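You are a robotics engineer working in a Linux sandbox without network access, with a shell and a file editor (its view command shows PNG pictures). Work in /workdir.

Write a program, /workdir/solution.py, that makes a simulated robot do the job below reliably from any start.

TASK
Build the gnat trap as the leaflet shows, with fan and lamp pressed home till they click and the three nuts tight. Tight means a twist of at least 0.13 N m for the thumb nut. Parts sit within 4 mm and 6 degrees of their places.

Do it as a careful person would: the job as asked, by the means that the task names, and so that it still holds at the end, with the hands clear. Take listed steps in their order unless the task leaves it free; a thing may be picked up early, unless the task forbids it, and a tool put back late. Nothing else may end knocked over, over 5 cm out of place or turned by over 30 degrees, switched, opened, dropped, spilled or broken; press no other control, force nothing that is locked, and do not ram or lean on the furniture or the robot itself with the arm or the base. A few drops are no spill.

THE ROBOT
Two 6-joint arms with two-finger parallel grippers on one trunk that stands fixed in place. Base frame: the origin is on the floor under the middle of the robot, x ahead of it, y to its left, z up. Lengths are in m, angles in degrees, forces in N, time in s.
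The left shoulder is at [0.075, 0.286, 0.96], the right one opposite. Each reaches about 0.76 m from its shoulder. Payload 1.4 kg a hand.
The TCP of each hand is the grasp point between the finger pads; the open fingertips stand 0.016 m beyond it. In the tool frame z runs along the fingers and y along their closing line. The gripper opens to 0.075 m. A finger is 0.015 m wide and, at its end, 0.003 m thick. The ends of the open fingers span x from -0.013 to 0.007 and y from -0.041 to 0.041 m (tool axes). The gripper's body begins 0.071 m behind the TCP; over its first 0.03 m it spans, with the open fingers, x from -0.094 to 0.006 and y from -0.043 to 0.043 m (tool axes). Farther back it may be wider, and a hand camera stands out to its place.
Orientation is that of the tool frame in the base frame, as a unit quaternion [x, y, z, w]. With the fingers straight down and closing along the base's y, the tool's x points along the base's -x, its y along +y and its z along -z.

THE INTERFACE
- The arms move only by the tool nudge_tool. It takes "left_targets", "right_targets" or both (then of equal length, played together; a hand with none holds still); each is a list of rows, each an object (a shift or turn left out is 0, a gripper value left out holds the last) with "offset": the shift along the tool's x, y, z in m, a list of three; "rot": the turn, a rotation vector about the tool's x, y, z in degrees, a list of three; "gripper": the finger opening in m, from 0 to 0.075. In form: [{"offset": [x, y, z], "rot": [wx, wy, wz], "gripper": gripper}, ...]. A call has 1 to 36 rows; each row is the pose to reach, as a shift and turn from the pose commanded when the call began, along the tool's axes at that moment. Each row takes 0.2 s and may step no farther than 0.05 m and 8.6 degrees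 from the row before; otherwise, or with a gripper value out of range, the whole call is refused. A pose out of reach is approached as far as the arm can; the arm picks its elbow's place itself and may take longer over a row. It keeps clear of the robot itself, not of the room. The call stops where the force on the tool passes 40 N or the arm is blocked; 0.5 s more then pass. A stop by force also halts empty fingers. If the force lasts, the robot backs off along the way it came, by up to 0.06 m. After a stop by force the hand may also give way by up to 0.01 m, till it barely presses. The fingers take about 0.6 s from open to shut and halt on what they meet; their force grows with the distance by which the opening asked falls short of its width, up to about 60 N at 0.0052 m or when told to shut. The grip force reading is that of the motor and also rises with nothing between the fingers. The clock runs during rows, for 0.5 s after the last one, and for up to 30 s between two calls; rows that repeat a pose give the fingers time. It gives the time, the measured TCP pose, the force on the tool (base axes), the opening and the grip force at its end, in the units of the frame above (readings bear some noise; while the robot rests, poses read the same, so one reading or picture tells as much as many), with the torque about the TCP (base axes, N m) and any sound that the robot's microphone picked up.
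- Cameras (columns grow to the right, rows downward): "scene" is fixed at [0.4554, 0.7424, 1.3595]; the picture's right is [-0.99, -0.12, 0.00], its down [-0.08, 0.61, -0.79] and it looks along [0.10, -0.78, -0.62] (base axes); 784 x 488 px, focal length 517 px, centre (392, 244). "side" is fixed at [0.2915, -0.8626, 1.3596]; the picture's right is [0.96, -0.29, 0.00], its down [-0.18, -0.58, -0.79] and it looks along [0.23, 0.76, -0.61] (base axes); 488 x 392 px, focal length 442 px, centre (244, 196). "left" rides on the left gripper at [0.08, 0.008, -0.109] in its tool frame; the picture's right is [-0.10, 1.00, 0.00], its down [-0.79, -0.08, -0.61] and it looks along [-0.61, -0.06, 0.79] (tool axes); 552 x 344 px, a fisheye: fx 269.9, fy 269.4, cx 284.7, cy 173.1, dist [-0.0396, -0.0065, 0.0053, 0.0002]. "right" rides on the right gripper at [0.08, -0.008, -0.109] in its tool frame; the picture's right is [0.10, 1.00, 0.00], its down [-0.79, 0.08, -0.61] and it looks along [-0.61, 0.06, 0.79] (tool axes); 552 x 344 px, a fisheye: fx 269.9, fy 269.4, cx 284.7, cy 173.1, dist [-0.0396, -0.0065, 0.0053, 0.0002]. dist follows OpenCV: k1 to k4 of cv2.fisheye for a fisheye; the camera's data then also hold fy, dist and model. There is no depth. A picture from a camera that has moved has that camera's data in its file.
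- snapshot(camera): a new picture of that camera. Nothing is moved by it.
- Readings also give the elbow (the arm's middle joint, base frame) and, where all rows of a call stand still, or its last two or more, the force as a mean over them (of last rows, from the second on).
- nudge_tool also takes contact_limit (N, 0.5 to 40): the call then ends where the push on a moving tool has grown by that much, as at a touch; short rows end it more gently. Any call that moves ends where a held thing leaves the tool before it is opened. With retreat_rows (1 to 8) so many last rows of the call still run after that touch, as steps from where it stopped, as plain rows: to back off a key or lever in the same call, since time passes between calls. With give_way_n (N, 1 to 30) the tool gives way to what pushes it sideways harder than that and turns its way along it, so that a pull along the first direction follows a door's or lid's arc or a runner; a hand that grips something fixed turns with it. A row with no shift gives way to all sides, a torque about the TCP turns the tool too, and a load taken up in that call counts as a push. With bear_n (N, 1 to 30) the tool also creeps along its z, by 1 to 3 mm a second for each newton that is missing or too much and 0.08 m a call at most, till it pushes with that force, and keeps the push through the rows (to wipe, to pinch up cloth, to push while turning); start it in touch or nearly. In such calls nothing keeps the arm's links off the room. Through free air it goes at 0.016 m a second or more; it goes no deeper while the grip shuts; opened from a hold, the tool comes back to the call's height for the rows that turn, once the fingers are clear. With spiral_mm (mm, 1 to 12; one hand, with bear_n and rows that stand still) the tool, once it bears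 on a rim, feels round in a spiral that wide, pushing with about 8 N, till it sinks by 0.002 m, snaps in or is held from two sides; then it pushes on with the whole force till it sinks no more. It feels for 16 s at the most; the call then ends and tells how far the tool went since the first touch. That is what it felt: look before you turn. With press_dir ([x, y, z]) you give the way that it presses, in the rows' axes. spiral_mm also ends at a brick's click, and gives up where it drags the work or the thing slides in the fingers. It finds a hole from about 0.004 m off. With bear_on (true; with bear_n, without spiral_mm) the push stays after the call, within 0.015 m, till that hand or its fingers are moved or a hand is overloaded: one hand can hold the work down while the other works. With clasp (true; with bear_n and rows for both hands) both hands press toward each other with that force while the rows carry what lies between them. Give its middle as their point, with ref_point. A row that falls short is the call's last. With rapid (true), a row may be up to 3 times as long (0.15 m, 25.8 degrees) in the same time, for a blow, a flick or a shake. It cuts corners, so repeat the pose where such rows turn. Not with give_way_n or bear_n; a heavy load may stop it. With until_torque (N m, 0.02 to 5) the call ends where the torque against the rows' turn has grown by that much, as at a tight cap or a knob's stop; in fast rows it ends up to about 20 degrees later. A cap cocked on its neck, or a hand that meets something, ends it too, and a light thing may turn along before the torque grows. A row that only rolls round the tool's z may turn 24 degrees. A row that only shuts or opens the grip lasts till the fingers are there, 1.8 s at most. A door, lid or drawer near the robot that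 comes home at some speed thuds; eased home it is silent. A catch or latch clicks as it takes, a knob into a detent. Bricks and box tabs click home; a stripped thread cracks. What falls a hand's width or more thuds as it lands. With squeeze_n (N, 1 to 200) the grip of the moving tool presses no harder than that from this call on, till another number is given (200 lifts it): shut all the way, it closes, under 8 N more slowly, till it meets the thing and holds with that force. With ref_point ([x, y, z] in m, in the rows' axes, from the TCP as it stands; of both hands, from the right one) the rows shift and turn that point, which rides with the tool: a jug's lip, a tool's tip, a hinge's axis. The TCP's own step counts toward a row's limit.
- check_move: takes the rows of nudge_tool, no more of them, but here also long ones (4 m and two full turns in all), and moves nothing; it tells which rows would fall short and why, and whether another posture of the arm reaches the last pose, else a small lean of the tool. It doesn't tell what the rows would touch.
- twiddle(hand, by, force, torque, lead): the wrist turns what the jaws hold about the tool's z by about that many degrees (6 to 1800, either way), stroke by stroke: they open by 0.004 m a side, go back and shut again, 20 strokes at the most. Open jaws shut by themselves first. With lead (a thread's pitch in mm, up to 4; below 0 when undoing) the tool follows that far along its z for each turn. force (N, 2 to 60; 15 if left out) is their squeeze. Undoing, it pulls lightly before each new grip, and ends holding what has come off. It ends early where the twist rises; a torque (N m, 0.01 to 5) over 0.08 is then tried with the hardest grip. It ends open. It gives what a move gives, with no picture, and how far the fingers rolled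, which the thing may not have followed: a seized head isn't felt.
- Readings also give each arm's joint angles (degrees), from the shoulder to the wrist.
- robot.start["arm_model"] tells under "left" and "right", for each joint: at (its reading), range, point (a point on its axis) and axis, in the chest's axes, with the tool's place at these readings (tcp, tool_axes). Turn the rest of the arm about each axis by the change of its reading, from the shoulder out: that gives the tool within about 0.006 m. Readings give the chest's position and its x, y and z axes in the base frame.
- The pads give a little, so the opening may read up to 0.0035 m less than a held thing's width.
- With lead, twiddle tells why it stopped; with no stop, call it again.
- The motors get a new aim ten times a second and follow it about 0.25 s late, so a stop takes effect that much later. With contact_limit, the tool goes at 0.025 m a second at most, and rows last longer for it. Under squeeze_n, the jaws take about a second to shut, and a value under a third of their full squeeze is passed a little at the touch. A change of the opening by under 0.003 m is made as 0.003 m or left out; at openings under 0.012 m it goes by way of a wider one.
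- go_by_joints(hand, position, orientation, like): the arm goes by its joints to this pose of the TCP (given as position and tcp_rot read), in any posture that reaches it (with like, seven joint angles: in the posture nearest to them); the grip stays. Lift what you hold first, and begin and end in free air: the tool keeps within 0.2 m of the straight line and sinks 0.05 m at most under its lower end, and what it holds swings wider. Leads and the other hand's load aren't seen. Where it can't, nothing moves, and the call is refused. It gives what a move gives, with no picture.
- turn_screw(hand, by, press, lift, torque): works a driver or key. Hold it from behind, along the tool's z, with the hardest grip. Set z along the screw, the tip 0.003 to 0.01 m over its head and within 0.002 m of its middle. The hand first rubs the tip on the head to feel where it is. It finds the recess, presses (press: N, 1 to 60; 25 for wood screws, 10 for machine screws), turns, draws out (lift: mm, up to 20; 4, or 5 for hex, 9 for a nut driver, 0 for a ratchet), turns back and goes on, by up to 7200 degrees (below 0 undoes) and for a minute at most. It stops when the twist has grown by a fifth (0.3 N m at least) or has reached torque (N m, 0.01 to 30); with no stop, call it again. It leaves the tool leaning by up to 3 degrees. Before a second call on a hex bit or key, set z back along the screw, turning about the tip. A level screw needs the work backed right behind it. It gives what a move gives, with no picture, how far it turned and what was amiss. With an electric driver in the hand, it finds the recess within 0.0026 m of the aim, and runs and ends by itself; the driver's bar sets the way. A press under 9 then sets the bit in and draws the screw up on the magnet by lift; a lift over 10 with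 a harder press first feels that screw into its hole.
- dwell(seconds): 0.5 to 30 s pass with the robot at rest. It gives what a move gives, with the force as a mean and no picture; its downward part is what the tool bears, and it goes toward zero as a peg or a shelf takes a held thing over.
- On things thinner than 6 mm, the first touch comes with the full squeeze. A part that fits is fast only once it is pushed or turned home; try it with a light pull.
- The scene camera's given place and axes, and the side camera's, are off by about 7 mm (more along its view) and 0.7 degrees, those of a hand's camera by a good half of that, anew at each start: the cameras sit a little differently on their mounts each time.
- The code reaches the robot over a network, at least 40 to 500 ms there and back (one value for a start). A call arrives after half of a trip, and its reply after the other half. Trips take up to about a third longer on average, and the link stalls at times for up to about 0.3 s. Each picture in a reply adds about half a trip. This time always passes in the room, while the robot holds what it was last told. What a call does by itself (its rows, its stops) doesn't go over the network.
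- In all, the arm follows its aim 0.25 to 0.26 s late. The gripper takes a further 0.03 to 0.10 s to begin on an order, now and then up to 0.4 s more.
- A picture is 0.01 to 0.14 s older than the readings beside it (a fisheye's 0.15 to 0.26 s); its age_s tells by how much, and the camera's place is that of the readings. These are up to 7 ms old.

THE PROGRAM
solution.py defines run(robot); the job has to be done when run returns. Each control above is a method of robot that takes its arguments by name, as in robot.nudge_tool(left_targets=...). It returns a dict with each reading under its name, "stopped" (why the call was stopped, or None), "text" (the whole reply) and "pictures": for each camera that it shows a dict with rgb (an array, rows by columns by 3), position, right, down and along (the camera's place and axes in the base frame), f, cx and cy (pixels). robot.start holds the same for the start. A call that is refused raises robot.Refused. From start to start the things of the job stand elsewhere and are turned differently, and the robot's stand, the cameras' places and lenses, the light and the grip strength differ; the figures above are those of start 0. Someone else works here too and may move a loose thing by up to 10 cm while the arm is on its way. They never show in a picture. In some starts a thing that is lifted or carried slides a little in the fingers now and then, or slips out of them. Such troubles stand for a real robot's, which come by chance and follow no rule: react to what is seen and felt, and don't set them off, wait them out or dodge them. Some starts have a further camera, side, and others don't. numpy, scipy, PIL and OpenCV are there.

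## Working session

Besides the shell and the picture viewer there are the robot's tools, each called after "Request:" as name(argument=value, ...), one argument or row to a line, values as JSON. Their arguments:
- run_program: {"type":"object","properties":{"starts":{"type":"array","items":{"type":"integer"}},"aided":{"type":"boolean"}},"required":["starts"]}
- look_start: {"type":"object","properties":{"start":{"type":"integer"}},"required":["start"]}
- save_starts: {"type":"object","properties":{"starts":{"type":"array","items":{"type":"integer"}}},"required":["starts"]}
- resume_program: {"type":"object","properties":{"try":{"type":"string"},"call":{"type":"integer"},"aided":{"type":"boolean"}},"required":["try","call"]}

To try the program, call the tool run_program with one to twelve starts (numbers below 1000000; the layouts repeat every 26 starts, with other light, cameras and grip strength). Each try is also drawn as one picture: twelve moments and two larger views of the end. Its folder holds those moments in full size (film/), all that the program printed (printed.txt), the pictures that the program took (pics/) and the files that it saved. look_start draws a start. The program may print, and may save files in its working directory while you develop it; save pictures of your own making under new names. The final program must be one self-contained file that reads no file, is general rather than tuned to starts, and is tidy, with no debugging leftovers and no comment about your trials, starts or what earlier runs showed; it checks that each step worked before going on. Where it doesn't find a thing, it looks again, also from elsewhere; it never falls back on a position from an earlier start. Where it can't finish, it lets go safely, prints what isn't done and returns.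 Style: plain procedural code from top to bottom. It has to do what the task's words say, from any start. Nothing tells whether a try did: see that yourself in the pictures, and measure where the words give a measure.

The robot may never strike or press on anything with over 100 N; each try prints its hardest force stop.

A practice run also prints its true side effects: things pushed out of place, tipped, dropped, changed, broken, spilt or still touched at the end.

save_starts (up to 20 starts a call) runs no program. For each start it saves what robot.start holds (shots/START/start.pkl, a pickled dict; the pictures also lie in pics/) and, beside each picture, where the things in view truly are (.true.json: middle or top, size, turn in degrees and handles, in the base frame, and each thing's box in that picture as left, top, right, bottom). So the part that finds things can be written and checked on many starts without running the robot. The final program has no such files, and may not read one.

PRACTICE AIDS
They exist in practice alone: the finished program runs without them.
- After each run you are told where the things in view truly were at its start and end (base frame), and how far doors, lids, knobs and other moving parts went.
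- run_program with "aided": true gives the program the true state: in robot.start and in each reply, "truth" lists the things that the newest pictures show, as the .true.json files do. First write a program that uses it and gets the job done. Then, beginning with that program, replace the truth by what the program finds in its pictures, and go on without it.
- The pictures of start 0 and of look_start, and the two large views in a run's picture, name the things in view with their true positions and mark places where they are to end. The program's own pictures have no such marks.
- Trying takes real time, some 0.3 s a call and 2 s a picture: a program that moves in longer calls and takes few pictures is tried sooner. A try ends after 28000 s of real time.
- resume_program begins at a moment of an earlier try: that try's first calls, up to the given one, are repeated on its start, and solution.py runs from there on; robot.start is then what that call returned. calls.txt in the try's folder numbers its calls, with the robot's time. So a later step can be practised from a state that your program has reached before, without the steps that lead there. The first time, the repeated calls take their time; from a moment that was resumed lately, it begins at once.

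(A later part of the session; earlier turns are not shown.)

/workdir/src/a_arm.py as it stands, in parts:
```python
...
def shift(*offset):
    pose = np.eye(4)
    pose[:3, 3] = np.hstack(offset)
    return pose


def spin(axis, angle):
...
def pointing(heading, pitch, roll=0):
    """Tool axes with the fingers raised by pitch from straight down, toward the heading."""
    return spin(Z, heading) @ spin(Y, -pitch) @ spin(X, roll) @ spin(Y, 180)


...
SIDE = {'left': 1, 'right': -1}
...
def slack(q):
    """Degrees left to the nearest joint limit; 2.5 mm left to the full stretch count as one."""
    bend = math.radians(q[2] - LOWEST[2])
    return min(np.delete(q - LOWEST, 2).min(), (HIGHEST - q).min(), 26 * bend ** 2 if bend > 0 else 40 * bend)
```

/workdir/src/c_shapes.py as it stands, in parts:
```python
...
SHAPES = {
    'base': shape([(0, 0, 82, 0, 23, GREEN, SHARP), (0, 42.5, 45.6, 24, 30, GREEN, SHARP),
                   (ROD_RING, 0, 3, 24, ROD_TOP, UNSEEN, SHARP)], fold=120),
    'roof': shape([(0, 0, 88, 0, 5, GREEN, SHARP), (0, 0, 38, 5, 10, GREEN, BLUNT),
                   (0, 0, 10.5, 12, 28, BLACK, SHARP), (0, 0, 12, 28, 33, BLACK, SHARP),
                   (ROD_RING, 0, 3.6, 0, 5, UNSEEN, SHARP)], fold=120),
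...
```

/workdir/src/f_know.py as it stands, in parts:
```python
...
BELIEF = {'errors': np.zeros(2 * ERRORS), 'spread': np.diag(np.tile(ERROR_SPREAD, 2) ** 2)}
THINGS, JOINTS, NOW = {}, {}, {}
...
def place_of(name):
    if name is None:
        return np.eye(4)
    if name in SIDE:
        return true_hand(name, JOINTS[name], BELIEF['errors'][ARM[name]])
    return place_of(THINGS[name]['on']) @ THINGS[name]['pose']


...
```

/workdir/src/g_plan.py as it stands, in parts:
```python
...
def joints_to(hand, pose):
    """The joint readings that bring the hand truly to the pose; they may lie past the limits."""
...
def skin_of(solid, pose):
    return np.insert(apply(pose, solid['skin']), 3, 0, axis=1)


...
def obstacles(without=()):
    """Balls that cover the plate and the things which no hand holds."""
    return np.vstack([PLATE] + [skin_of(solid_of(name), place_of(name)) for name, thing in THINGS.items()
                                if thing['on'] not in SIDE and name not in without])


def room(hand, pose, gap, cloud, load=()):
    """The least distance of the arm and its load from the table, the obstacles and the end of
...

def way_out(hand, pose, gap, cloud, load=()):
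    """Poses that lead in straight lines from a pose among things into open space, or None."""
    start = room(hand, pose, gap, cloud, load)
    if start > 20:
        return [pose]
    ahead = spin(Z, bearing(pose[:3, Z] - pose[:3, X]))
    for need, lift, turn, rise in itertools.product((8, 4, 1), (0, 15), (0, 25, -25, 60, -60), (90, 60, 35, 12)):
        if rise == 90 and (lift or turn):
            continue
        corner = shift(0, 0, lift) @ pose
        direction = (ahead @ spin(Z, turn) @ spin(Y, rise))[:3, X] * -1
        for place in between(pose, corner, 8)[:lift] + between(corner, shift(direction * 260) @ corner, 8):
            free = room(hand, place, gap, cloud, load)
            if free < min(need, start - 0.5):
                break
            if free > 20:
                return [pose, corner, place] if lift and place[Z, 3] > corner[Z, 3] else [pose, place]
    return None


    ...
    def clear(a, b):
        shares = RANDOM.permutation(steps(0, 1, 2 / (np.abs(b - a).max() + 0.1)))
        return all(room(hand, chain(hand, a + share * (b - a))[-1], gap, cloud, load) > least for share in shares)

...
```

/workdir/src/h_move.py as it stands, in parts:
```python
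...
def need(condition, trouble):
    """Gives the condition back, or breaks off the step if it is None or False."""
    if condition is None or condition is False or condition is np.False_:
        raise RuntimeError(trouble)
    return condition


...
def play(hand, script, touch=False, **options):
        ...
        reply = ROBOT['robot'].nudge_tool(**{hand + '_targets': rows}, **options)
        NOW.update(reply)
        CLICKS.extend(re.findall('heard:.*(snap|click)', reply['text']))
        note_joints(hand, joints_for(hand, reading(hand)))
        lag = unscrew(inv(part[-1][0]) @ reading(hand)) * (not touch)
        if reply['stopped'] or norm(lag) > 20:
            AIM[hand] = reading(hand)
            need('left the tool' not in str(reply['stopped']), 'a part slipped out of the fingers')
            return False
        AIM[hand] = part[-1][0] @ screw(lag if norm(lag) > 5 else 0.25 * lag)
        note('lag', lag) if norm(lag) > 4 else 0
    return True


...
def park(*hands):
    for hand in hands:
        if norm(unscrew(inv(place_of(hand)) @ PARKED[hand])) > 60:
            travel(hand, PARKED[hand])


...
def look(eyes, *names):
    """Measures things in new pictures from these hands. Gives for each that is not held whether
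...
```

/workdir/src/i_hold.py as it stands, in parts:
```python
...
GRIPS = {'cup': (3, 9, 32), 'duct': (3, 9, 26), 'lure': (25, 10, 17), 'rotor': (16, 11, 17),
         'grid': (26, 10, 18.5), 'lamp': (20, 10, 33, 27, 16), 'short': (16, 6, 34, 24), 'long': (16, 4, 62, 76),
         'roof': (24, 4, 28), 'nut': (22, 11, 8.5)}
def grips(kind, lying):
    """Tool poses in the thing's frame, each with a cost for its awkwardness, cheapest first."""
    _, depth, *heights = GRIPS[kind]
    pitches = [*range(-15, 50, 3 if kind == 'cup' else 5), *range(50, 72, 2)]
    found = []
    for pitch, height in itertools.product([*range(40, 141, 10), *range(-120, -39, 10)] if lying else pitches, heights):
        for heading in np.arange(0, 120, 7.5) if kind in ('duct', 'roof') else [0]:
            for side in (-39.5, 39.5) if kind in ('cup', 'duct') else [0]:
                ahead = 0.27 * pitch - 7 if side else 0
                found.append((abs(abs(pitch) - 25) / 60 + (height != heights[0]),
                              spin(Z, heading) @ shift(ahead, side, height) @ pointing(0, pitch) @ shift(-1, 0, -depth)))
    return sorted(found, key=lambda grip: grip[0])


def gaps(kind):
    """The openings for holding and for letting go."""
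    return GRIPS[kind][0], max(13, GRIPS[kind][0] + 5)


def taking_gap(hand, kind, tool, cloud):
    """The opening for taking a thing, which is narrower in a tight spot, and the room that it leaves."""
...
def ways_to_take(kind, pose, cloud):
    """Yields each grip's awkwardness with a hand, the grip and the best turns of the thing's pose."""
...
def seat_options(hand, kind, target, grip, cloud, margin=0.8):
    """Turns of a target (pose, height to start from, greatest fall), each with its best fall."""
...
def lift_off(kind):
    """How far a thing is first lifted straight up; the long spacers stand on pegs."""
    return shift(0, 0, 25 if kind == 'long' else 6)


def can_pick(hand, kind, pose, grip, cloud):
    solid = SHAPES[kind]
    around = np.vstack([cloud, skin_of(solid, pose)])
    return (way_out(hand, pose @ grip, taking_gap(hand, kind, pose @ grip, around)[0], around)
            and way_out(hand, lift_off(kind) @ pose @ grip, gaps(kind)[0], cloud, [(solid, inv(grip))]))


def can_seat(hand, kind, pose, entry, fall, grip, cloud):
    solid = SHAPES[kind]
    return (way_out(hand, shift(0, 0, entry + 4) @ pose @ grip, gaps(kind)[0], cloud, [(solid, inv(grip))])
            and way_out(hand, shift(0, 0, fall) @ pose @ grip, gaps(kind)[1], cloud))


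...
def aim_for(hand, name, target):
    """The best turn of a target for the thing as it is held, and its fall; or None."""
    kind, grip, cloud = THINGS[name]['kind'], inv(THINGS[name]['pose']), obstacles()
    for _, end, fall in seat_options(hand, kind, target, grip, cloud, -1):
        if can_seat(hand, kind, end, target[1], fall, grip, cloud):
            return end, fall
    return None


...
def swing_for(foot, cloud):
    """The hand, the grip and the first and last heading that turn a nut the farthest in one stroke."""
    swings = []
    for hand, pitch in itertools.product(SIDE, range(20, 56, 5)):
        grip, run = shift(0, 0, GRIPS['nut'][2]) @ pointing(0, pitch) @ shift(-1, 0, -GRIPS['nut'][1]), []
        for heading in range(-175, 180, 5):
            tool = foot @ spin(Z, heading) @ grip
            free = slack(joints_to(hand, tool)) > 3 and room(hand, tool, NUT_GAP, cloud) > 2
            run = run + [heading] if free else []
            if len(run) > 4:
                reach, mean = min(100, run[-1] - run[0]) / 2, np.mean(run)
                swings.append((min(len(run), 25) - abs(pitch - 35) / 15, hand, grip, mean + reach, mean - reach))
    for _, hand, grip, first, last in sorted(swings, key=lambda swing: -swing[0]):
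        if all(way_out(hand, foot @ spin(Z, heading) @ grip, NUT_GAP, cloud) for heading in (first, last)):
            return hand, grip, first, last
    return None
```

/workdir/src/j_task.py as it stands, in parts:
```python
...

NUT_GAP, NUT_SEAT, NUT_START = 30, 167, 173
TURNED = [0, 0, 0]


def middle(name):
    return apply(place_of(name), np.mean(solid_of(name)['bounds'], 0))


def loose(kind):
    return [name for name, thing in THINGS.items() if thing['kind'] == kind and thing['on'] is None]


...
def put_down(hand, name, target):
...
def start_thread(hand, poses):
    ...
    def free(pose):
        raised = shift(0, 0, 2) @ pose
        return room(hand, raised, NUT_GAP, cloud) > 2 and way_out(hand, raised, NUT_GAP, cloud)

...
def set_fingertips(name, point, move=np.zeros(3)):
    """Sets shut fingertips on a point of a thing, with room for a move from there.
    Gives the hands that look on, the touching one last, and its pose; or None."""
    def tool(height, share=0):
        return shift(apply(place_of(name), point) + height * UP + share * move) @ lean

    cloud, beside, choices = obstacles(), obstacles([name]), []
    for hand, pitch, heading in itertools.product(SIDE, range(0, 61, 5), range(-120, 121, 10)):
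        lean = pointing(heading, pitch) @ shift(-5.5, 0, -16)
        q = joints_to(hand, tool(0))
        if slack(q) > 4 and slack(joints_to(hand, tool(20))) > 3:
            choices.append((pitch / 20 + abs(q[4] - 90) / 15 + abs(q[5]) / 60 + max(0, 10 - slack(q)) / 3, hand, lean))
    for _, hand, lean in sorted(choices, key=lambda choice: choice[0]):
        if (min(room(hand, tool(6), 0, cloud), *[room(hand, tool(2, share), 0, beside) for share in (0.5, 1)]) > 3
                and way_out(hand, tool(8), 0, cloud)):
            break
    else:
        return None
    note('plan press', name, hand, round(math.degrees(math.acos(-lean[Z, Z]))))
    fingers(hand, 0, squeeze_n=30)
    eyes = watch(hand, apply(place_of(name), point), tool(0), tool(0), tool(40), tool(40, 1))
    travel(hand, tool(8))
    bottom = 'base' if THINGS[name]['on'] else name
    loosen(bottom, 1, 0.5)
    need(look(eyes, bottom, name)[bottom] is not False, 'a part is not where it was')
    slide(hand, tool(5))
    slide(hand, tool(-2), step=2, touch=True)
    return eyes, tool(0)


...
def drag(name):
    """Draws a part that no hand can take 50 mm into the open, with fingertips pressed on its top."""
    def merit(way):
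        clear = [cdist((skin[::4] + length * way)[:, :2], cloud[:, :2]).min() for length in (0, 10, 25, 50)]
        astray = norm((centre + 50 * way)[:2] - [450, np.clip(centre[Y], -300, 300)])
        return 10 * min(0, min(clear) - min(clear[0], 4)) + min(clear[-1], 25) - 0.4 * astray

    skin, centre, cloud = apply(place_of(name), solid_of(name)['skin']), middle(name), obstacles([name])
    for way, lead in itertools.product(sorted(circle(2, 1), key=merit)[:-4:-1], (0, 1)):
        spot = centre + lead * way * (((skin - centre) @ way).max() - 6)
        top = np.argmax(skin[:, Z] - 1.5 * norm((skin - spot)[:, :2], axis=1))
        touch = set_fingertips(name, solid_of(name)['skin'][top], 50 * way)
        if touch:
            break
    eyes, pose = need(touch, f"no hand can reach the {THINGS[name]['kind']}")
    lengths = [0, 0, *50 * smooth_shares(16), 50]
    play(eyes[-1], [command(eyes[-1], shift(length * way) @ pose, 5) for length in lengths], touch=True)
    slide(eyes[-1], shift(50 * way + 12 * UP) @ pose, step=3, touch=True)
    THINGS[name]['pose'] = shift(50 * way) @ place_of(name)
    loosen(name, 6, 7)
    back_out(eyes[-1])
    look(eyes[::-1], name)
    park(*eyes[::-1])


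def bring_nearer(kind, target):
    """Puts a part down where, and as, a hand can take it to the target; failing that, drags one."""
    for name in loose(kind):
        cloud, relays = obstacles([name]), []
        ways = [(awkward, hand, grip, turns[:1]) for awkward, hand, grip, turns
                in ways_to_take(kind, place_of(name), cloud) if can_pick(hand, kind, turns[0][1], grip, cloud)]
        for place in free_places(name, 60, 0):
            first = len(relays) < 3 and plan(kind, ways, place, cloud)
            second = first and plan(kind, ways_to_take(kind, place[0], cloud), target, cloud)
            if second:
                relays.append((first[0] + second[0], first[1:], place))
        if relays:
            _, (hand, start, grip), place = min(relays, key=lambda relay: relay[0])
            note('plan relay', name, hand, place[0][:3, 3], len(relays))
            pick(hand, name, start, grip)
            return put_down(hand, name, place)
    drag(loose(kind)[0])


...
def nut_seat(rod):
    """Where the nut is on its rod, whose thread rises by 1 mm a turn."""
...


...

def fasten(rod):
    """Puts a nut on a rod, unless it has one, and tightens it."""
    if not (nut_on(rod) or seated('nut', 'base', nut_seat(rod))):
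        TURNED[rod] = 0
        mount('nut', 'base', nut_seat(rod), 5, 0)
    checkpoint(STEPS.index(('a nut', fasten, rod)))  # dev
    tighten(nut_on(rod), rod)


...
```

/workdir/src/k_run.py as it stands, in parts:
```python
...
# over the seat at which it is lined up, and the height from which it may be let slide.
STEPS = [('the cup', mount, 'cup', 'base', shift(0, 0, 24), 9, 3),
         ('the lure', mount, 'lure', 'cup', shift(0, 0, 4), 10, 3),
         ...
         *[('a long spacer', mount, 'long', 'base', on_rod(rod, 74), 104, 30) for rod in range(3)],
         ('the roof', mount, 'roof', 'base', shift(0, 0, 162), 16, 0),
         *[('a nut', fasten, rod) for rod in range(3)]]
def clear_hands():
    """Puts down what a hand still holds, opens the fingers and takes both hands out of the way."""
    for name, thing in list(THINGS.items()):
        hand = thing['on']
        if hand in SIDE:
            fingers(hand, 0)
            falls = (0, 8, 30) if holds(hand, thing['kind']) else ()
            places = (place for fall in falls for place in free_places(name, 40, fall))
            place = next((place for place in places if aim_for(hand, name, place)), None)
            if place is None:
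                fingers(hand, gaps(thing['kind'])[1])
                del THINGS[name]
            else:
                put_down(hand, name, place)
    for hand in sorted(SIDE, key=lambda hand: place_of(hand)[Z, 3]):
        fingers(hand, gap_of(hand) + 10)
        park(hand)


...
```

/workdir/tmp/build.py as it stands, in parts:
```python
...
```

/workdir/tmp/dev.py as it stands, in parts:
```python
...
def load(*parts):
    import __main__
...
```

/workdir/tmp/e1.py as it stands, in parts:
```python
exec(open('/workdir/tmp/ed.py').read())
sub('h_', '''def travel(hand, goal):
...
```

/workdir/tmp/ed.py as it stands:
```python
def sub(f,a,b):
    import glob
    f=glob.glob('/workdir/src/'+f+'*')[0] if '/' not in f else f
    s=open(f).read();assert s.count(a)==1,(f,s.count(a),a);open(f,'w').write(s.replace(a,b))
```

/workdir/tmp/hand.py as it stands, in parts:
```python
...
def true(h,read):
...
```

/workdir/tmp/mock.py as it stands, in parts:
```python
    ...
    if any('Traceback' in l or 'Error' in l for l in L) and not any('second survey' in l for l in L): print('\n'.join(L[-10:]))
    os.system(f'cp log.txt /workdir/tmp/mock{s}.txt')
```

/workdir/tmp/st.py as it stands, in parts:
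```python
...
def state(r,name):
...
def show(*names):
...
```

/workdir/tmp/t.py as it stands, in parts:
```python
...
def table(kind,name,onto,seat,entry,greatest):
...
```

```bash
cd /workdir; sleep 60; grep -v "  \. " tmp/mock9.txt | head -30 | cut -c1-200; grep -v "  \. " tmp/mock17.txt | grep "plan\|TROUB" | cut -c1-200; tail -n 2 tmp/m1.txt tmp/m2.txt | cut -c1-500; cat > tmp/q8.py <<'EOF'
exec(open('/workdir/tmp/st.py').read())
for s in (9,17,18,37):
    k,_,*ds=pickle.load(open(f'/workdir/tmp/s0/{s}.pkl','rb'));THINGS.clear()
    for d,e in zip((BELIEF,THINGS),ds): d.update(e)
    print('--',s);show()
EOF
python3 tmp/q8.py
```

```text
   0 == step 0 the cup real 0 cpu 380
   0 plan cup left 60 1.6
  14 miss [ 0.   0.  17.8  0.   0.  -0. ]
  15 miss [-0.1  0.2  0.  -0.  -0.   0. ]
  17 down 0.0 [-0.   0.  -2.5] 0.0
  19 seen [True] [ 0.  0.  0.  0. -0. -0.]
  21 == step 1 the lure real 9 cpu 389
  21 plan lure right 30 1.2
  34 miss [ 0.2 -0.  16.8  0.   0.  -0. ]
  35 miss [-0.  0. -0.  0.  0.  0.]
  37 down 0.0 [ 0.1 -0.  -2.5] 0.0
  39 seen [True] [-0.  0.  0.  0. -0. -0.]
  41 == step 2 a short spacer real 13 cpu 393
  41 plan short 1 right 60 1.5
  53 miss [-0.  -0.  11.9 -0.  -0.  -0. ]
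  54 miss [-0. -0.  0.  0. -0. -0.]
  56 down 142 [-0.1 -0.   0. ] 0.0
  57 down 129 [-0.1 -0.1  0. ] 0.0
  58 down 94 [-0.2 -0.1  0. ] 0.0
  59 down 54 [-0. -0.  0.] 0.0
  60 down 0.0 [-0.2 -0.1 -2.5] 0.0
  62 seen [True] [0. 0. 0. 0. 0. 0.]
  64 == step 3 a short spacer real 19 cpu 399
  64 TROUBLE no hand can reach the short 1677
  66 Traceback (most recent call last):
  File "solution.py", line 1963, in run
    try: _run(Spy(robot))
         ~~~~^^^^^^^^^^^^
  File "solution.py", line 1881, in run
    if not survey(*seats):
   0 plan cup left 60 1.6
  20 plan lure left 25 1.2
  40 plan short 18 right 60 1.7
  63 plan short 12 right 60 1.3
  87 plan press short 14 right 0
 100 plan press short 14 right 50
 112 plan press short 14 right 50
 124 plan press short 14 right 50
 136 plan press short 14 right 50
 148 plan press short 14 right 50
 160 TROUBLE the short does not stay at its seat 1735
==> tmp/m1.txt <==
19 calls 160 t 437 cpu 109 cup L 60 1.6|lure L 25 1.2|short 14 R 60 1.5|short 15 R 60 1.1|press short 13 R 0|press short 13 R 0|press short 13 R 0|press short 13 R 0|press short 13 R 0|press short 13 R 0
 158 TROUBLE the short does not stay at its seat 1735

==> tmp/m2.txt <==
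40 calls 606 t 1493 cpu 144 cup R 60 1.7|lure R 40 2.9|short 18 R 60 1.2|short 19 R 58 1.6|short 17 R 60 1.2|duct R 58 1.8|rotor L 50 1.5|grid L 54 1.8|lamp R 90 2.3|long 15 R 54 0.8|long 16 L 54 0.9|long 14 R 35 0.5|roof R 45 1.2|nut 12 R 54 2.4|turn nut 12 R 55 55.0 -20.0|relay nut 11 R [ 579.7 -355.6 0. ] 3|nut 11 R 54 2.3|turn nut 11 L 55 10.0 -65.0|nut 13 R 30 1.9|turn nut 13 R 45 75.0 -25.0
9 calls 66 t 168 cpu 20 cup L 60 1.6|lure R 30 1.2|short 1 R 60 1.5
-- 9
roof None [ 587.6 -318.9   -0.7] zz 1.00 b 50
rack None [ 386.8 -305.8   -0.5] zz 1.00 b 171
duct None [528.6 119.1  -0.4] zz 1.00 b 29
base None [531.8 -97.2  -0.1] zz 1.00 b -8
grid None [577.  336.9  -0.7] zz 1.00 b 0
block None [346.8 -35.5  -0.8] zz 1.00 b -1
rotor None [458.  294.8  -0. ] zz 1.00 b 52
cup None [401.9 400.   -0.6] zz 1.00 b -0
nut 1 None [ 322.  -163.6    0.1] zz 1.00 b 0
nut 2 None [ 586.1 -461.2   -0. ] zz 1.00 b 0
short 1 None [ 380.5 -429.4   -0.4] zz 1.00 b 0
lure None [369.1 152.2  -0.7] zz 1.00 b 0
nut 3 None [ 307.  -433.3    0. ] zz 1.00 b 0
long 1 None [ 408.7 -359.7   10.2] zz 1.00 b -0
long 2 None [ 424.1 -260.8   10.1] zz 1.00 b -0
long 3 None [ 416.4 -310.3    9.7] zz 1.00 b -0
lamp None [ 403.1 -145.5   10. ] zz 0.01 b -121
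short 2 None [754.1   6.7   5.9] zz -0.02 b 19
-- 17
leaflet None [780.4  11.9   0. ] zz 0.86 b -2
rack None [ 439.9 -259.7   -0.6] zz 1.00 b 11
roof None [ 647.3 -228.9    0.1] zz 1.00 b 79
duct None [604.7 208.3  -0.8] zz 1.00 b 72
base None [530.   -5.6  -1.1] zz 1.00 b 0
grid None [571.  376.6  -0.8] zz 1.00 b -0
block None [390.   22.4  -0.7] zz 1.00 b 0
cup None [429.4 145.9  -0.1] zz 1.00 b 0
rotor None [423.2 340.7  -0.5] zz 1.00 b 14
nut 9 None [ 565.8 -471.7   -0.3] zz 1.00 b -0
lure None [397.5 254.3  -0.5] zz 1.00 b -0
nut 11 None [ 411.7 -403.7    0.2] zz 1.00 b -0
short 12 None [ 345.3 -394.1   -0.4] zz 1.00 b 0
nut 13 None [ 455.9 -388.6    0.1] zz 1.00 b 0
short 14 None [ 423.6 -385.2    7.2] zz 0.01 b 79
long 15 None [ 479.1 -302.9    9.6] zz 1.00 b -0
long 16 None [ 459.4 -204.8   10.1] zz 1.00 b 0
long 17 None [ 469.2 -253.7    9.6] zz 1.00 b -0
short 18 None [ 517.9 -416.2   -0.1] zz 1.00 b 0
lamp None [371.1 -92.9  12.4] zz -0.10 b -94
-- 18
leaflet None [838.1  11.2   0. ] zz 0.87 b -4
roof None [ 697.9 -213.3   -0.3] zz 1.00 b 94
duct None [699.5 272.2  -1.2] zz 1.00 b 1
rack None [ 437.4 -103.7   -1.3] zz 1.00 b 1
base None [581.   82.4  -1.5] zz 1.00 b -3
grid None [627.9 484.2  -0.8] zz 1.00 b -0
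block None [448.7 109.4  -2.2] zz 1.00 b -1
rotor None [504.1 435.5  -0.4] zz 1.00 b 68
cup None [533.2 314.9   0.5] zz 1.00 b 0
nut 9 None [ 507.4 -307.8   -0.3] zz 1.00 b -0
nut 10 None [ 419.5 -314.2    0.1] zz 1.00 b 0
lure None [440.3 458.8  -0.8] zz 1.00 b 0
nut 12 None [ 498.8 -257.7   -0.3] zz 1.00 b 0
short 13 None [528.9 -96.7  -1.3] zz 1.00 b 0
short 14 None [402.6 212.   -0.4] zz 1.00 b 0
long 15 None [ 468.3 -153.4    9.2] zz 1.00 b 0
short 16 None [671.7 -47.   -1.9] zz 1.00 b 0
long 17 None [466.6 -52.6   9. ] zz 1.00 b -0
long 18 None [ 467.4 -103.     8.9] zz 1.00 b -0
lamp None [754.3 126.   11.4] zz -0.15 b -46
-- 37
leaflet None [832.  -27.4   0. ] zz 0.86 b 1
base None [575.7 -58.   -0.8] zz 1.00 b 7
roof None [ 694.4 -283.3   -0. ] zz 1.00 b 4
duct None [659.4 157.2  -0.4] zz 1.00 b -2
rack None [ 433.3 -270.9   -0.4] zz 1.00 b 0
block None [441.9 -27.7  -0.8] zz 1.00 b 0
grid None [785.2 391.6  -0.3] zz 1.00 b 0
cup None [471.4 159.7  -0.1] zz 1.00 b 0
rotor None [467.1 301.4   0.3] zz 1.00 b 43
lamp None [427.   68.3  10.1] zz 0.02 b -58
lure None [391.3 133.5  -0.5] zz 1.00 b 0
nut 11 None [ 549.1 -435.7   -0. ] zz 1.00 b -0
nut 12 None [ 432.1 -127.4   -0.1] zz 1.00 b -0
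nut 13 None [731.1 -73.3   0.1] zz 1.00 b 0
long 14 None [ 463.5 -320.9    9.9] zz 1.00 b -0
long 15 None [ 463.6 -271.     9.8] zz 1.00 b -0
long 16 None [ 463.6 -220.9    9.7] zz 1.00 b -0
short 17 None [ 412.8 -415.5   -0.3] zz 1.00 b 0
short 18 None [ 535.1 -316.7   -0.7] zz 1.00 b 0
short 19 None [ 479.2 -502.6    0.4] zz 1.00 b -0
```

```bash
cd /workdir; sed -n 1,45p old1/src_027/i_hold.py; cat > tmp/q7.py <<'EOF'
exec(open('/workdir/tmp/st.py').read())
st=state('027_start36','4_474');print(st[0]);show(*loose('short'))
kind,onto,seat,entry,greatest=st[2:]
for name in loose(kind):
    cloud=obstacles([name]);t=time.time()
    W=list(ways_to_take(kind,place_of(name),cloud));print(len(W))
    for a,h,g,t in W: print(round(a,2),h,round(math.degrees(math.acos(-g[2,2]))),np.sign(g[0,2]),g[2,3].round(),round(t[0][0],2),len(seat_options(h,kind,(place_of(onto)@seat,entry,greatest),g,cloud)))
EOF
python3 tmp/q7.py
```

```text
# ------------------------------------------------------------------------------- choosing grips

# For each kind: the width to grip, the height of the grip, and its depth beyond the TCP.
GRIPS = {'cup': (3, 32, 9), 'duct': (3, 26, 9), 'lure': (25, 17, 10), 'rotor': (16, 17, 11),
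         'grid': (26, 18.5, 10), 'lamp': (20, 33, 10), 'short': (16, 34, 6), 'long': (16, 62, 4),
         'roof': (24, 28, 4), 'nut': (22, 8.5, 11)}


def grips(kind, lying):
    """Tool poses in the thing's frame, each with a cost for its awkwardness, cheapest first."""
    _, height, depth = GRIPS[kind]
    pitches = [*range(-15, 50, 3 if kind == 'cup' else 5), *range(50, 72, 2)]
    found = []
    for pitch in [*range(40, 141, 10), *range(-120, -39, 10)] if lying else pitches:
        for heading in np.arange(0, 120, 7.5) if kind in ('duct', 'roof') else [0]:
            for side in (-39.5, 39.5) if kind in ('cup', 'duct') else [0]:
                ahead = 0.27 * pitch - 7 if side else 0
                found.append((abs(abs(pitch) - 25) / 60, spin(Z, heading) @ shift(ahead, side, height)
                              @ pointing(0, pitch) @ shift(-1, 0, -depth)))
    return sorted(found, key=lambda grip: grip[0])


def gaps(kind):
    """The openings for taking, holding and letting go."""
    width = GRIPS[kind][0]
    return width + 14, width, max(13, width + 5)


def turned(kind, pose):
    """The poses that look the same as this one."""
    ends = [pose]
    if kind in SPACERS and lies(pose):
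        ends.append(pose @ shift(0, 0, SHAPES[kind]['bounds'][1][Z]) @ spin(Y, 180))
    step = {'duct': 120, 'roof': 120, 'cup': 3}.get(kind, 7.5)
    return [end @ spin(Z, angle) for end in ends for angle in np.arange(0, 360, step)]


def cheapest(hand, kind, pose, grip, judge):
    """The three best turns of a pose for a grip, as (cost, pose, what the judge found)."""
    options, best = [], []
    for option in turned(kind, pose):
        tool = option @ grip
        if abs(tool[Z, Y]) < 0.3:
            q = joints_for(hand, tool) - BELIEF['errors'][ARM[hand]][OFFSET]
            strain = (abs(q[4] - 90) + abs(q[5])) / 200 + max(0, 8 - slack(q)) / 8 + 5 * abs(tool[Z, Y])
a short spacer
short 16 None [ 360.4 -152.9    7.2] zz 0.04 b 18
0
```

```bash
cd /workdir; cat > tmp/e.py <<'EOF'
exec(open('/workdir/tmp/ed.py').read())
sub('i_', '''    _, depth, *heights = GRIPS[kind]
''','''    width, depth, *heights = GRIPS[kind]
    depth = max(depth, 20 - width / 2) if lying else depth
''')
sub('/workdir/tmp/mock.py',"os.system(f'cp log.txt /workdir/tmp/mock{s}.txt')","os.system(f'cp log.txt /workdir/tmp/mock{s}.txt; rm -rf /workdir/runs/m{s}_; mkdir /workdir/runs/m{s}_; mv state*.pkl /workdir/runs/m{s}_')")
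EOF
python3 tmp/e.py; python3 tmp/q7.py; mkdir -p runs/m37_ runs/m18_; cp /tmp/mock1870/state17_48*.pkl runs/m37_/; cp /tmp/mock1871/state9_174.pkl runs/m18_; ls runs/m37_; cat > tmp/q9.py <<'EOF'
exec(open('/workdir/tmp/st.py').read())
st=state(sys.argv[1],sys.argv[2]);name=sys.argv[3];show(name,'base','leaflet')
cloud=obstacles([name]);pt=middle(name)
for hand in SIDE:
  print(hand,*['%8d'%h for h in range(-90,91,15)])
  for pitch in range(30,86,5):
    row=[]
    for heading in range(-90,91,15):
        tool=shift(pt+[0,0,2.5])@pointing(heading,pitch)@shift(-1,0,-11)
        s=slack(joints_to(hand,tool));row.append('%4.0f/%3.0f'%(s,room(hand,tool,30,cloud)) if s>-1 else '%4.0f    '%s)
    print('%4d'%pitch,*row)
EOF
python3 tmp/q9.py m37_ 17 'nut 13'; python3 tmp/q9.py m18_ 9 lamp
```

```text
a short spacer
short 16 None [ 360.4 -152.9    7.2] zz 0.04 b 18
64
0.42 left 50 -1.0 41.0 2.55 1
0.42 right 50 -1.0 41.0 1.81 2
0.58 left 60 1.0 41.0 2.67 3
0.58 left 60 -1.0 39.0 2.47 0
0.58 right 60 -1.0 39.0 1.54 2
0.75 left 70 1.0 39.0 2.06 3
0.75 right 70 1.0 39.0 0.74 3
0.75 left 70 -1.0 37.0 2.49 0
0.75 right 70 -1.0 37.0 1.22 1
0.92 left 80 1.0 37.0 1.94 3
0.92 right 80 1.0 37.0 0.56 3
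0.92 left 80 -1.0 35.0 2.75 0
0.92 right 80 -1.0 35.0 0.91 0
1.08 left 90 1.0 35.0 2.02 0
1.08 right 90 1.0 35.0 0.47 0
1.08 left 90 -1.0 33.0 2.28 0
1.08 right 90 -1.0 33.0 0.65 0
1.25 left 100 1.0 33.0 2.77 0
1.25 right 100 1.0 33.0 0.65 0
1.25 left 100 -1.0 31.0 1.87 0
1.25 right 100 -1.0 31.0 0.78 0
1.25 left 40 -1.0 33.0 2.34 0
1.25 right 40 -1.0 33.0 1.65 1
1.42 right 110 1.0 31.0 0.87 0
1.42 left 110 -1.0 29.0 1.82 0
1.42 right 110 -1.0 29.0 1.02 0
1.42 left 50 -1.0 31.0 2.29 1
1.42 right 50 -1.0 31.0 1.54 2
1.58 left 120 1.0 29.0 2.14 0
1.58 right 120 1.0 29.0 1.08 0
1.58 right 120 -1.0 27.0 1.27 0
1.58 right 60 1.0 31.0 1.65 3
1.58 left 60 -1.0 29.0 2.3 0
1.58 right 60 -1.0 29.0 1.32 2
1.75 left 70 1.0 29.0 1.94 3
1.75 right 70 1.0 29.0 0.84 3
1.75 left 130 1.0 27.0 2.01 0
1.75 right 130 1.0 27.0 1.25 0
1.75 left 70 -1.0 27.0 2.42 0
1.75 right 70 -1.0 27.0 1.05 1
1.92 left 80 1.0 27.0 1.9 3
1.92 right 80 1.0 27.0 0.65 3
1.92 left 80 -1.0 25.0 2.73 0
1.92 right 80 -1.0 25.0 0.79 0
1.92 left 140 1.0 25.0 1.96 0
1.92 right 140 1.0 25.0 1.33 0
2.08 left 90 1.0 25.0 2.53 0
2.08 right 90 1.0 25.0 0.54 0
2.08 left 90 -1.0 23.0 2.45 0
2.08 right 90 -1.0 23.0 0.57 0
2.25 left 100 1.0 23.0 2.62 0
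2.25 right 100 1.0 23.0 0.75 0
2.25 left 100 -1.0 21.0 1.88 0
2.25 right 100 -1.0 21.0 0.68 0
2.42 right 110 1.0 21.0 1.0 0
2.42 left 110 -1.0 19.0 1.9 0
2.42 right 110 -1.0 19.0 0.89 0
2.58 left 120 1.0 19.0 2.25 0
2.58 right 120 1.0 19.0 1.25 0
2.58 right 120 -1.0 17.0 1.51 0
2.75 left 130 1.0 17.0 2.2 0
2.75 right 130 1.0 17.0 1.45 0
2.92 left 140 1.0 15.0 2.22 0
2.92 right 140 1.0 15.0 1.55 0
state17_481.pkl
state17_485.pkl
state17_488.pkl
lamp None [ 358.  -106.7    9.9] zz 0.05 b -134
base None [478.6 -58.2  -0.7] zz 1.00 b 0
leaflet None [721.3 -51.1  -0. ] zz 0.86 b 3
left      -90      -75      -60      -45      -30      -15        0       15       30       45       60       75       90
  30   41/  6   46/  6   48/  6   47/  6   44/  6   38/  6   30/  6   21/  6   11/  6    2/  6  -10      -25      -38    
  35   48/  6   54/  6   57/  6   56/  6   51/  6   44/  6   34/  6   22/  6   10/  6   -2      -13      -27      -40    
  40   55/  6   62/  6   65/  6   64/  6   59/  6   50/  6   38/  6   24/  5    9/  6   -6      -18      -30      -42    
  45   60/  6   67/  6   63/  6   65/  6   66/  6   56/  1   42/  4   25/  0    7/  6  -10      -23      -34      -44    
  50   57/  6   57/  6   53/  6   55/  6   62/  6   52/  6   43/  6   25/  6    5/  6  -14      -29      -40      -48    
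  55   54/  5   47/  5   43/  5   45/  5   53/  5   48/  5   38/  5   25/  5    2/  5  -19      -34      -46      -54    
  60   49/ -9   37/ -9   33/ -9   35/ -9   43/ -9   44/ -9   34/ -9   25/ -9   -2      -24      -40      -52      -61    
  65   39/-24   27/-24   22/-24   24/-24   33/-24   41/-24   29/-24   23/-24   -6      -29      -45      -58      -66    
  70   28/-38   17/-38   12/-38   14/-38   23/-38   37/-38   24/-38   18/-38  -11      -34      -51      -63      -72    
  75   17/-52    7/-52    3/-52    4/-52   12/-52   28/-52   20/-52   13/-52  -19      -40      -56      -68      -77    
  80    7/-65   -3       -7       -5        2/-65   16/-65   16/-65    8/-65  -32      -47      -60      -73      -82    
  85   -4      -11      -14      -13       -7        4/-78   13/-78    3/-78  -48      -56      -65      -77      -86    
right      -90      -75      -60      -45      -30      -15        0       15       30       45       60       75       90
  30  -16       -1       15/  6   32/  6   47/  6   42/  6   38/  6   35/  6   34/  6   35/  6   37/  6   41/  5   46/  6
  35  -20       -5       11/  6   29/  6   46/  6   39/  6   33/  6   30/  6   29/  6   30/  6   32/  6   37/  5   44/  2
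  40  -23       -9        7/  6   26/  6   44/  6   36/  6   30/  6   26/  5   24/  6   25/  6   28/  6   34/  5   42/ -2
  45  -27      -14        3/  6   22/  6   43/  6   34/  1   26/  4   21/  0   20/  6   21/  6   25/  6   31/  5   41/ -6
  50  -31      -18       -2       18/  6   40/  6   31/  6   23/  6   18/  6   16/  6   17/  6   21/  6   29/  5   40/ -8
  55  -35      -23       -8       13/  5   34/  5   30/  5   20/  5   15/  5   11/  5   14/  5   19/  5   27/ -5   34/-10
  60  -39      -29      -14        8/ -9   29/ -9   28/ -9   19/ -9    3/ -9   -4        0/ -9   16/ -9   26/-13   29/-13
  65  -43      -34      -21        1/-24   24/-24   27/-24   10/-24  -11      -20      -15        3/-24   24/-24   24/-24
  70  -47      -40      -29       -8       19/-38   25/-38   -3      -25      -34      -29      -11       23/-38   18/-38
  75  -51      -46      -37      -19       14/-52   20/-52  -17      -37      -46      -41      -24       10/-52   13/-52
  80  -55      -52      -46      -32        9/-65    9/-65  -30      -48      -56      -51      -36       -7        8/-65
  85  -59      -58      -54      -47       -7      -15      -42      -57      -64      -60      -47      -25        3/-78Traceback (most recent call last):
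  File "/workdir/tmp/q9.py", line 2, in <module>
    st=state(sys.argv[1],sys.argv[2]);name=sys.argv[3];show(name,'base','leaflet')
                                                       ~~~~^^^^^^^^^^^^^^^^^^^^^^^
  File "<string>", line 15, in show
  File "solution.py", line 771, in place_of
KeyError: 'nut 13'
```

```bash
cd /workdir; python3 tmp/build.py 99;  (python3 tmp/mock.py 37 17 > tmp/m1.txt 2>&1 &  python3 tmp/mock.py 18 19 > tmp/m2.txt 2>&1; wait); cat tmp/m1.txt tmp/m2.txt; python3 tmp/q9.py m37_ 17 'nut 13'; python3 tmp/q9.py m18_ 9 lamp
```

```text
37 calls 483 t 1204 cpu 133 cup L 60 1.5|lure R 25 1.1|short 19 R 60 1.4|short 17 R 60 1.0|short 18 R 60 1.6|duct L 58 1.7|rotor L 54 1.8|press grid L 55|grid L 54 2.1|lamp R 90 2.2|long 15 R 50 0.8|long 14 R 35 0.6|long 16 R 30 0.5|roof R 45 0.8|nut 11 R 45 2.2|turn nut 11 R 55 70.0 -20.0|nut 12 R 30 1.7|turn nut 12 R 45 80.0 -20.0
 481 TROUBLE no hand can reach the nut 1678
17 calls 178 t 441 cpu 106 cup L 60 1.6|lure L 25 1.2|short 18 R 60 1.7|short 12 R 60 1.3|short 14 R 60 4.2|duct L 30 1.6|rotor L 25 0.8|grid L 25 1.2
 168 TROUBLE no way to the seat 1548
18 calls 176 t 441 cpu 91 cup L 60 1.7|lure L 25 1.1|short 14 L 60 1.5|short 16 R 60 1.2|short 13 R 60 1.8|duct L 58 2.0|rotor L 25 1.1|grid L 30 1.4
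 174 TROUBLE no hand can reach the lamp 1678
19 calls 559 t 1367 cpu 177 cup L 60 1.6|lure L 25 1.2|short 14 R 60 1.5|short 15 R 60 1.1|short 13 R 70 2.3|duct L 30 1.2|rotor L 25 0.9|grid L 25 1.2|lamp R 60 1.7|long 17 R 40 0.6|long 18 R 25 0.4|long 16 R 25 0.4|roof R 25 0.5|nut 9 R 30 1.6|turn nut 9 R 50 75.0 -25.0|nut 12 R 20 1.3|turn nut 12 L 35 -5.0 -105.0|nut 11 R 20 1.3|turn nut 11 R 35 50.0 -50.0
nut 13 None [731.1 -73.3   0.1] zz 1.00 b 0
base None [575.7 -58.   -0.8] zz 1.00 b 7
leaflet None [832.  -27.4   0. ] zz 0.86 b 1
left      -90      -75      -60      -45      -30      -15        0       15       30       45       60       75       90
  30  -77      -69      -63      -60      -58      -59      -63      -68      -76      -85      -94     -104     -112    
  35  -73      -63      -56      -52      -50      -51      -55      -62      -72      -83      -95     -107     -117    
  40  -69      -58      -49      -44      -42      -44      -48      -57      -68      -82      -96     -110     -122    
  45  -66      -53      -43      -37      -35      -36      -42      -51      -64      -80      -98     -114     -127    
  50  -63      -48      -37      -30      -28      -30      -36      -46      -61      -79     -100     -118     -133    
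  55  -60      -43      -31      -24      -22      -24      -30      -41      -57      -78     -102     -122     -138    
  60  -57      -39      -27      -19      -17      -19      -25      -37      -54      -78     -104     -127     -144    
  65  -54      -35      -23      -15      -12      -14      -21      -33      -51      -77     -108     -132     -149    
  70  -51      -32      -19      -12       -9      -11      -18      -30      -48      -77     -112     -137     -154    
  75  -48      -30      -17       -9       -6       -9      -16      -28      -45      -76     -117     -142     -159    
  80  -46      -29      -16       -8       -5       -7      -15      -27      -43      -74     -124     -147     -163    
  85  -45      -29      -17       -8       -5       -7      -15      -27      -43      -70     -132     -151     -167    
right      -90      -75      -60      -45      -30      -15        0       15       30       45       60       75       90
  30  -83      -73      -64      -55      -47      -40      -36      -35      -35      -38      -43      -50      -59    
  35  -86      -75      -63      -51      -41      -33      -28      -26      -27      -31      -37      -46      -57    
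  40  -91      -77      -63      -48      -36      -27      -21      -18      -19      -24      -31      -42      -55    
  45  -95      -80      -62      -45      -31      -21      -14      -11      -12      -17      -26      -38      -54    
  50 -100      -82      -62      -43      -27      -15       -7       -4       -5      -11      -20      -34      -52    
  55 -104      -85      -63      -40      -22      -10       -2        2/-37    1/-37   -5      -15      -31      -51    
  60 -109      -89      -63      -38      -18       -5        3/-39    7/-37    6/-33   -0/-14  -11      -27      -50    
  65 -114      -93      -64      -35      -15       -1        8/-38   11/-35   10/-29    4/-29   -7      -24      -49    
  70 -119      -98      -66      -33      -12        2/-43   11/-43   15/-43   13/-43    7/-43   -5      -21      -48    
  75 -124     -104      -68      -30      -10        4/-56   13/-56   17/-56   15/-56    9/-56   -3      -19      -47    
  80 -129     -110      -72      -27       -9        4/-70   14/-70   18/-70   16/-70   10/-70   -2      -17      -45    
  85 -133     -116      -81      -26       -9        4/-82   13/-82   18/-82   16/-82    9/-82   -3      -17      -40    
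lamp None [754.3 126.   11.4] zz -0.15 b -46
base None [581.   82.4  -1.5] zz 1.00 b -3
leaflet None [838.1  11.2   0. ] zz 0.87 b -4
left      -90      -75      -60      -45      -30      -15        0       15       30       45       60       75       90
  30  -71      -62      -55      -49      -46      -45      -46      -49      -55      -62      -71      -81      -90    
  35  -70      -59      -49      -42      -38      -36      -38      -42      -49      -59      -70      -82      -94    
  40  -69      -55      -43      -35      -30      -28      -30      -35      -43      -55      -69      -84      -97    
  45  -68      -51      -38      -29      -23      -21      -23      -29      -38      -51      -68      -85     -101    
  50  -67      -48      -33      -23      -16      -14      -16      -23      -33      -48      -67      -87     -105    
  55  -67      -45      -29      -17      -10       -8      -10      -17      -29      -45      -66      -90     -110    
  60  -66      -42      -24      -12       -5       -3       -5      -12      -24      -42      -66      -93     -114    
  65  -66      -39      -21       -8       -1/ -9    1/-27   -1/ -9   -8      -21      -39      -66      -96     -119    
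  70  -66      -36      -18       -5        2/-41    4/-41    2/-41   -5      -18      -36      -66     -101     -124    
  75  -66      -33      -16       -3        4/-55    7/-55    4/-55   -3      -16      -33      -66     -106     -130    
  80  -66      -31      -15       -2        5/-68    8/-68    5/-68   -2      -15      -31      -66     -113     -134    
  85  -64      -31      -15       -3        5/-81    8/-81    5/-81   -3      -15      -31      -64     -120     -139    
right      -90      -75      -60      -45      -30      -15        0       15       30       45       60       75       90
  30 -133     -125     -115     -106      -97      -89      -84      -80      -79      -80      -84      -89      -97    
  35 -138     -128     -116     -104      -93      -83      -76      -72      -71      -72      -76      -83      -93    
  40 -143     -132     -118     -103      -89      -78      -70      -65      -63      -65      -69      -78      -89    
  45 -149     -135     -119     -102      -85      -72      -63      -57      -55      -57      -63      -72      -85    
  50 -154     -139     -121     -101      -82      -67      -57      -51      -49      -51      -57      -67      -82    
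  55 -159     -144     -123     -100      -79      -63      -51      -45      -42      -45      -51      -63      -79    
  60 -165     -148     -126      -99      -75      -58      -46      -39      -37      -39      -46      -58      -75    
  65 -170     -153     -129      -99      -72      -54      -42      -35      -32      -35      -42      -54      -72    
  70 -175     -158     -133      -98      -69      -51      -39      -31      -29      -31      -39      -51      -69    
  75 -180     -163     -139      -97      -66      -49      -37      -29      -26      -29      -37      -49      -66    
  80 -184     -168     -145      -96      -64      -48      -35      -28      -25      -28      -35      -48      -64    
  85 -188     -172     -153      -91      -63      -48      -35      -27      -24      -27      -35      -48      -63    
```

```bash
cd /workdir; cat > tmp/e.py <<'EOF'
exec(open('/workdir/tmp/ed.py').read())
sub('g_', '''def way_out(hand, pose, gap, cloud, load=()):
    """Poses that lead in straight lines from a pose among things into open space, or None."""''',
'''def way_out(hand, pose, gap, cloud, load=(), least=-2):
    """Poses that lead in straight lines from a pose among things into open space, or None.
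    Plans ask for some room to spare; a move that is under way makes do with less."""''')
sub('g_','''    for need, lift, turn, rise in itertools.product((8, 4, 1), (0, 15), (0, 25, -25, 60, -60), (90, 60, 35, 12)):
''','''    margins = [margin for margin in (8, 4, 1, -0.5, -2) if margin >= least]
    for margin, lift, turn, rise in itertools.product(margins, (0, 15), (0, 25, -25, 60, -60), (90, 60, 35, 12)):
''')
sub('g_','min(need, start - 0.5)','min(margin, start - 0.5)')
sub('i_','''    return (way_out(hand, pose @ grip, taking_gap(hand, kind, pose @ grip, around)[0], around)
            and way_out(hand, lift_off(kind) @ pose @ grip, gaps(kind)[0], cloud, [(solid, inv(grip))]))
''','''    return (way_out(hand, pose @ grip, taking_gap(hand, kind, pose @ grip, around)[0], around, (), 1)
            and way_out(hand, lift_off(kind) @ pose @ grip, gaps(kind)[0], cloud, [(solid, inv(grip))], 1))


def good_ways(name, cloud):
    """The ways to take a thing that the hand can also reach and leave."""
    kind = THINGS[name]['kind']
    return ((awkward, hand, grip, turns[:1]) for awkward, hand, grip, turns in ways_to_take(kind, place_of(name), cloud)
            if can_pick(hand, kind, turns[0][1], grip, cloud))
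''')
sub('i_','''def can_seat(hand, kind, pose, entry, fall, grip, cloud):
    solid = SHAPES[kind]
    return (way_out(hand, shift(0, 0, entry + 4) @ pose @ grip, gaps(kind)[0], cloud, [(solid, inv(grip))])
            and way_out(hand, shift(0, 0, fall) @ pose @ grip, gaps(kind)[1], cloud))''',
'''def can_seat(hand, kind, pose, entry, fall, grip, cloud, least=1):
    solid = SHAPES[kind]
    return (way_out(hand, shift(0, 0, entry + 4) @ pose @ grip, gaps(kind)[0], cloud, [(solid, inv(grip))], least)
            and way_out(hand, shift(0, 0, fall) @ pose @ grip, gaps(kind)[1], cloud, (), least))''')
sub('i_','''        if can_seat(hand, kind, end, target[1], fall, grip, cloud):
            return end, fall''','''        if can_seat(hand, kind, end, target[1], fall, grip, cloud, -0.5):
            return end, fall''')
sub('i_','@ grip, NUT_GAP, cloud) for heading in','@ grip, NUT_GAP, cloud, (), 1) for heading in')
sub('j_','way_out(hand, raised, NUT_GAP, cloud)','way_out(hand, raised, NUT_GAP, cloud, (), 1)')
sub('j_','''    for hand, pitch, heading in itertools.product(SIDE, range(0, 61, 5), range(-120, 121, 10)):
        lean = pointing(heading, pitch) @ shift(-5.5, 0, -16)
        q = joints_to(hand, tool(0))
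        if slack(q) > 4 and slack(joints_to(hand, tool(20))) > 3:
''','''    # Far out, the hand is rolled onto its side, so that its camera clears the table.
    leans = [(pitch, 0) for pitch in range(0, 61, 5)] + list(itertools.product((62, 66, 70, 74), (-65, 65)))
    for hand, (pitch, roll), heading in itertools.product(SIDE, leans, range(-120, 121, 10)):
        lean = pointing(heading, pitch) @ spin(Z, roll) @ shift(-5.5, 0, -16)
        q = joints_to(hand, tool(0))
        if slack(q) > 3 and slack(joints_to(hand, tool(20))) > 3:
''')
sub('j_','and way_out(hand, tool(8), 0, cloud)):','and way_out(hand, tool(8), 0, cloud, (), 1)):')
sub('j_','''    """Draws a part that no hand can take 50 mm into the open, with fingertips pressed on its top."""''',
'''    """Draws a part 50 mm into the open, with fingertips pressed on its top. Gives whether it could."""''')
sub('j_','''            break
    eyes, pose = need(touch, f"no hand can reach the {THINGS[name]['kind']}")
''','''            break
    else:
        return False
    eyes, pose = touch
''')
sub('j_','''    look(eyes[::-1], name)
    park(*eyes[::-1])


def bring_nearer(kind, target):
    """Puts a part down where, and as, a hand can take it to the target; failing that, drags one."""
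    for name in loose(kind):
        cloud, relays = obstacles([name]), []
        ways = [(awkward, hand, grip, turns[:1]) for awkward, hand, grip, turns
                in ways_to_take(kind, place_of(name), cloud) if can_pick(hand, kind, turns[0][1], grip, cloud)]
''','''    look(eyes[::-1], name)
    park(*eyes[::-1])
    return True


def bring_nearer(names, target):
    """Puts one of these parts down where, and as, a hand can take it to the target; failing that,
    drags one. Gives whether it could."""
    for name in names:
        kind, cloud, relays = THINGS[name]['kind'], obstacles([name]), []
        ways = list(good_ways(name, cloud))
''')
sub('j_','''            return put_down(hand, name, place)
    drag(loose(kind)[0])
''','''            put_down(hand, name, place)
            return True
    return any(map(drag, names))
''')
sub('j_','''            bring_nearer(kind, target)
''','''            need(bring_nearer(loose(kind), target), f'no hand can reach the {kind}')
''')
sub('j_','''def fasten(rod):''','''def fetch_nuts():
    """Brings nearer the nuts that would be out of reach behind the finished trap."""
    for name in loose('nut') * 3:
        parts = [part for kind in GRIPS for part in loose(kind)]
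        cloud = np.vstack([obstacles(parts), skin_of(SHAPES['roof'], place_of('base') @ ROOF_SEAT)])
        if not any(good_ways(name, cloud)):
            bring_nearer([name], (place_of('base') @ nut_seat(0), 5, 0))


def fasten(rod):''')
sub('j_','''NUT_GAP, NUT_SEAT, NUT_START = 30, 167, 173
''','''NUT_GAP, NUT_SEAT, NUT_START = 30, 167, 173
ROOF_SEAT = shift(0, 0, 162)
''')
sub('k_',"shift(0, 0, 162), 16","ROOF_SEAT, 16")
sub('k_',"STEPS = [('the cup'","STEPS = [('the nuts out of reach', fetch_nuts),\n         ('the cup'")
EOF
python3 tmp/e.py; python3 tmp/build.py 99;  (python3 tmp/mock.py 37 17 > tmp/m1.txt 2>&1 &  python3 tmp/mock.py 18 > tmp/m2.txt 2>&1; wait); cat tmp/m1.txt tmp/m2.txt; ls shots; python3 - <<'EOF'
import json,glob
for f in glob.glob('/workdir/shots/18/pics/*scene*.true.json'):
    d=json.load(open(f));print([ (t['name'],t.get('centre'),t.get('yaw'),t.get('tilt')) for t in (d if isinstance(d,list) else d['things'])])
EOF
```

```text
37 calls 485 t 1204 cpu 194 cup L 60 1.5|lure R 25 1.1|short 19 R 60 1.4|short 17 R 60 1.0|short 18 R 60 1.6|duct L 58 1.7|rotor L 54 1.8|press grid L 55|grid L 54 2.1|lamp R 90 2.2|long 15 R 50 0.8|long 14 R 35 0.6|long 16 R 30 0.5|roof R 45 0.8|nut 11 R 45 2.2|turn nut 11 R 55 70.0 -20.0|nut 12 R 30 1.7|turn nut 12 R 45 80.0 -20.0
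 483 TROUBLE no hand can reach the nut 1751
17 calls 564 t 1394 cpu 167 cup L 60 1.6|lure L 25 1.2|short 18 R 60 1.7|short 12 R 60 1.3|short 14 R 60 4.2|duct L 30 1.6|rotor L 25 0.8|grid L 25 1.2|lamp R 80 2.7|long 15 R 45 0.7|long 17 R 35 0.6|long 16 R 25 0.4|roof R 30 0.7|nut 11 R 40 2.0|turn nut 11 R 55 77.5 -22.5|nut 13 R 30 1.6|turn nut 13 L 35 5.0 -95.0|nut 9 R 20 1.5|turn nut 9 R 35 60.0 -40.0
18 calls 176 t 441 cpu 100 cup L 60 1.7|lure L 25 1.1|short 14 L 60 1.5|short 16 R 60 1.2|short 13 R 60 1.8|duct L 58 2.0|rotor L 25 1.1|grid L 30 1.4
 174 TROUBLE no hand can reach the lamp 1751
0
1
10
11
12
13
14
15
16
17
18
19
2
20
21
22
23
24
25
3
4
5
6
7
8
9
[('gnat trap base', [0.578, 0.095, 0.807], -92.0, 0), ('catch cup', [0.525, 0.326, 0.74], -103.0, 0), ('scent lure', [0.429, 0.468, 0.732], -64.0, 0), ('fan duct', [0.684, 0.301, 0.737], 33.0, 0), ('lamp grid', [0.617, 0.498, 0.732], 119.0, 0), ('rain roof', [0.703, -0.195, 0.736], 5.0, 0), ('short spacer', [0.397, 0.22, 0.742], -96.0, 0), ('long spacer', [0.467, -0.041, 0.774], -88.0, 0), ('short spacer', [0.671, -0.03, 0.742], -75.0, 0), ('long spacer', [0.469, -0.091, 0.774], -88.0, 0), ('short spacer', [0.53, -0.083, 0.742], 70.0, 0), ('long spacer', [0.47, -0.14, 0.774], -88.0, 0), ('fan rotor', [0.495, 0.447, 0.73], -5.0, 0), ('violet lamp', [0.766, 0.126, 0.731], -129.0, 92), ('thumb nut', [0.514, -0.294, 0.726], 23.0, 0), ('thumb nut', [0.426, -0.302, 0.726], -164.0, 0)]
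```

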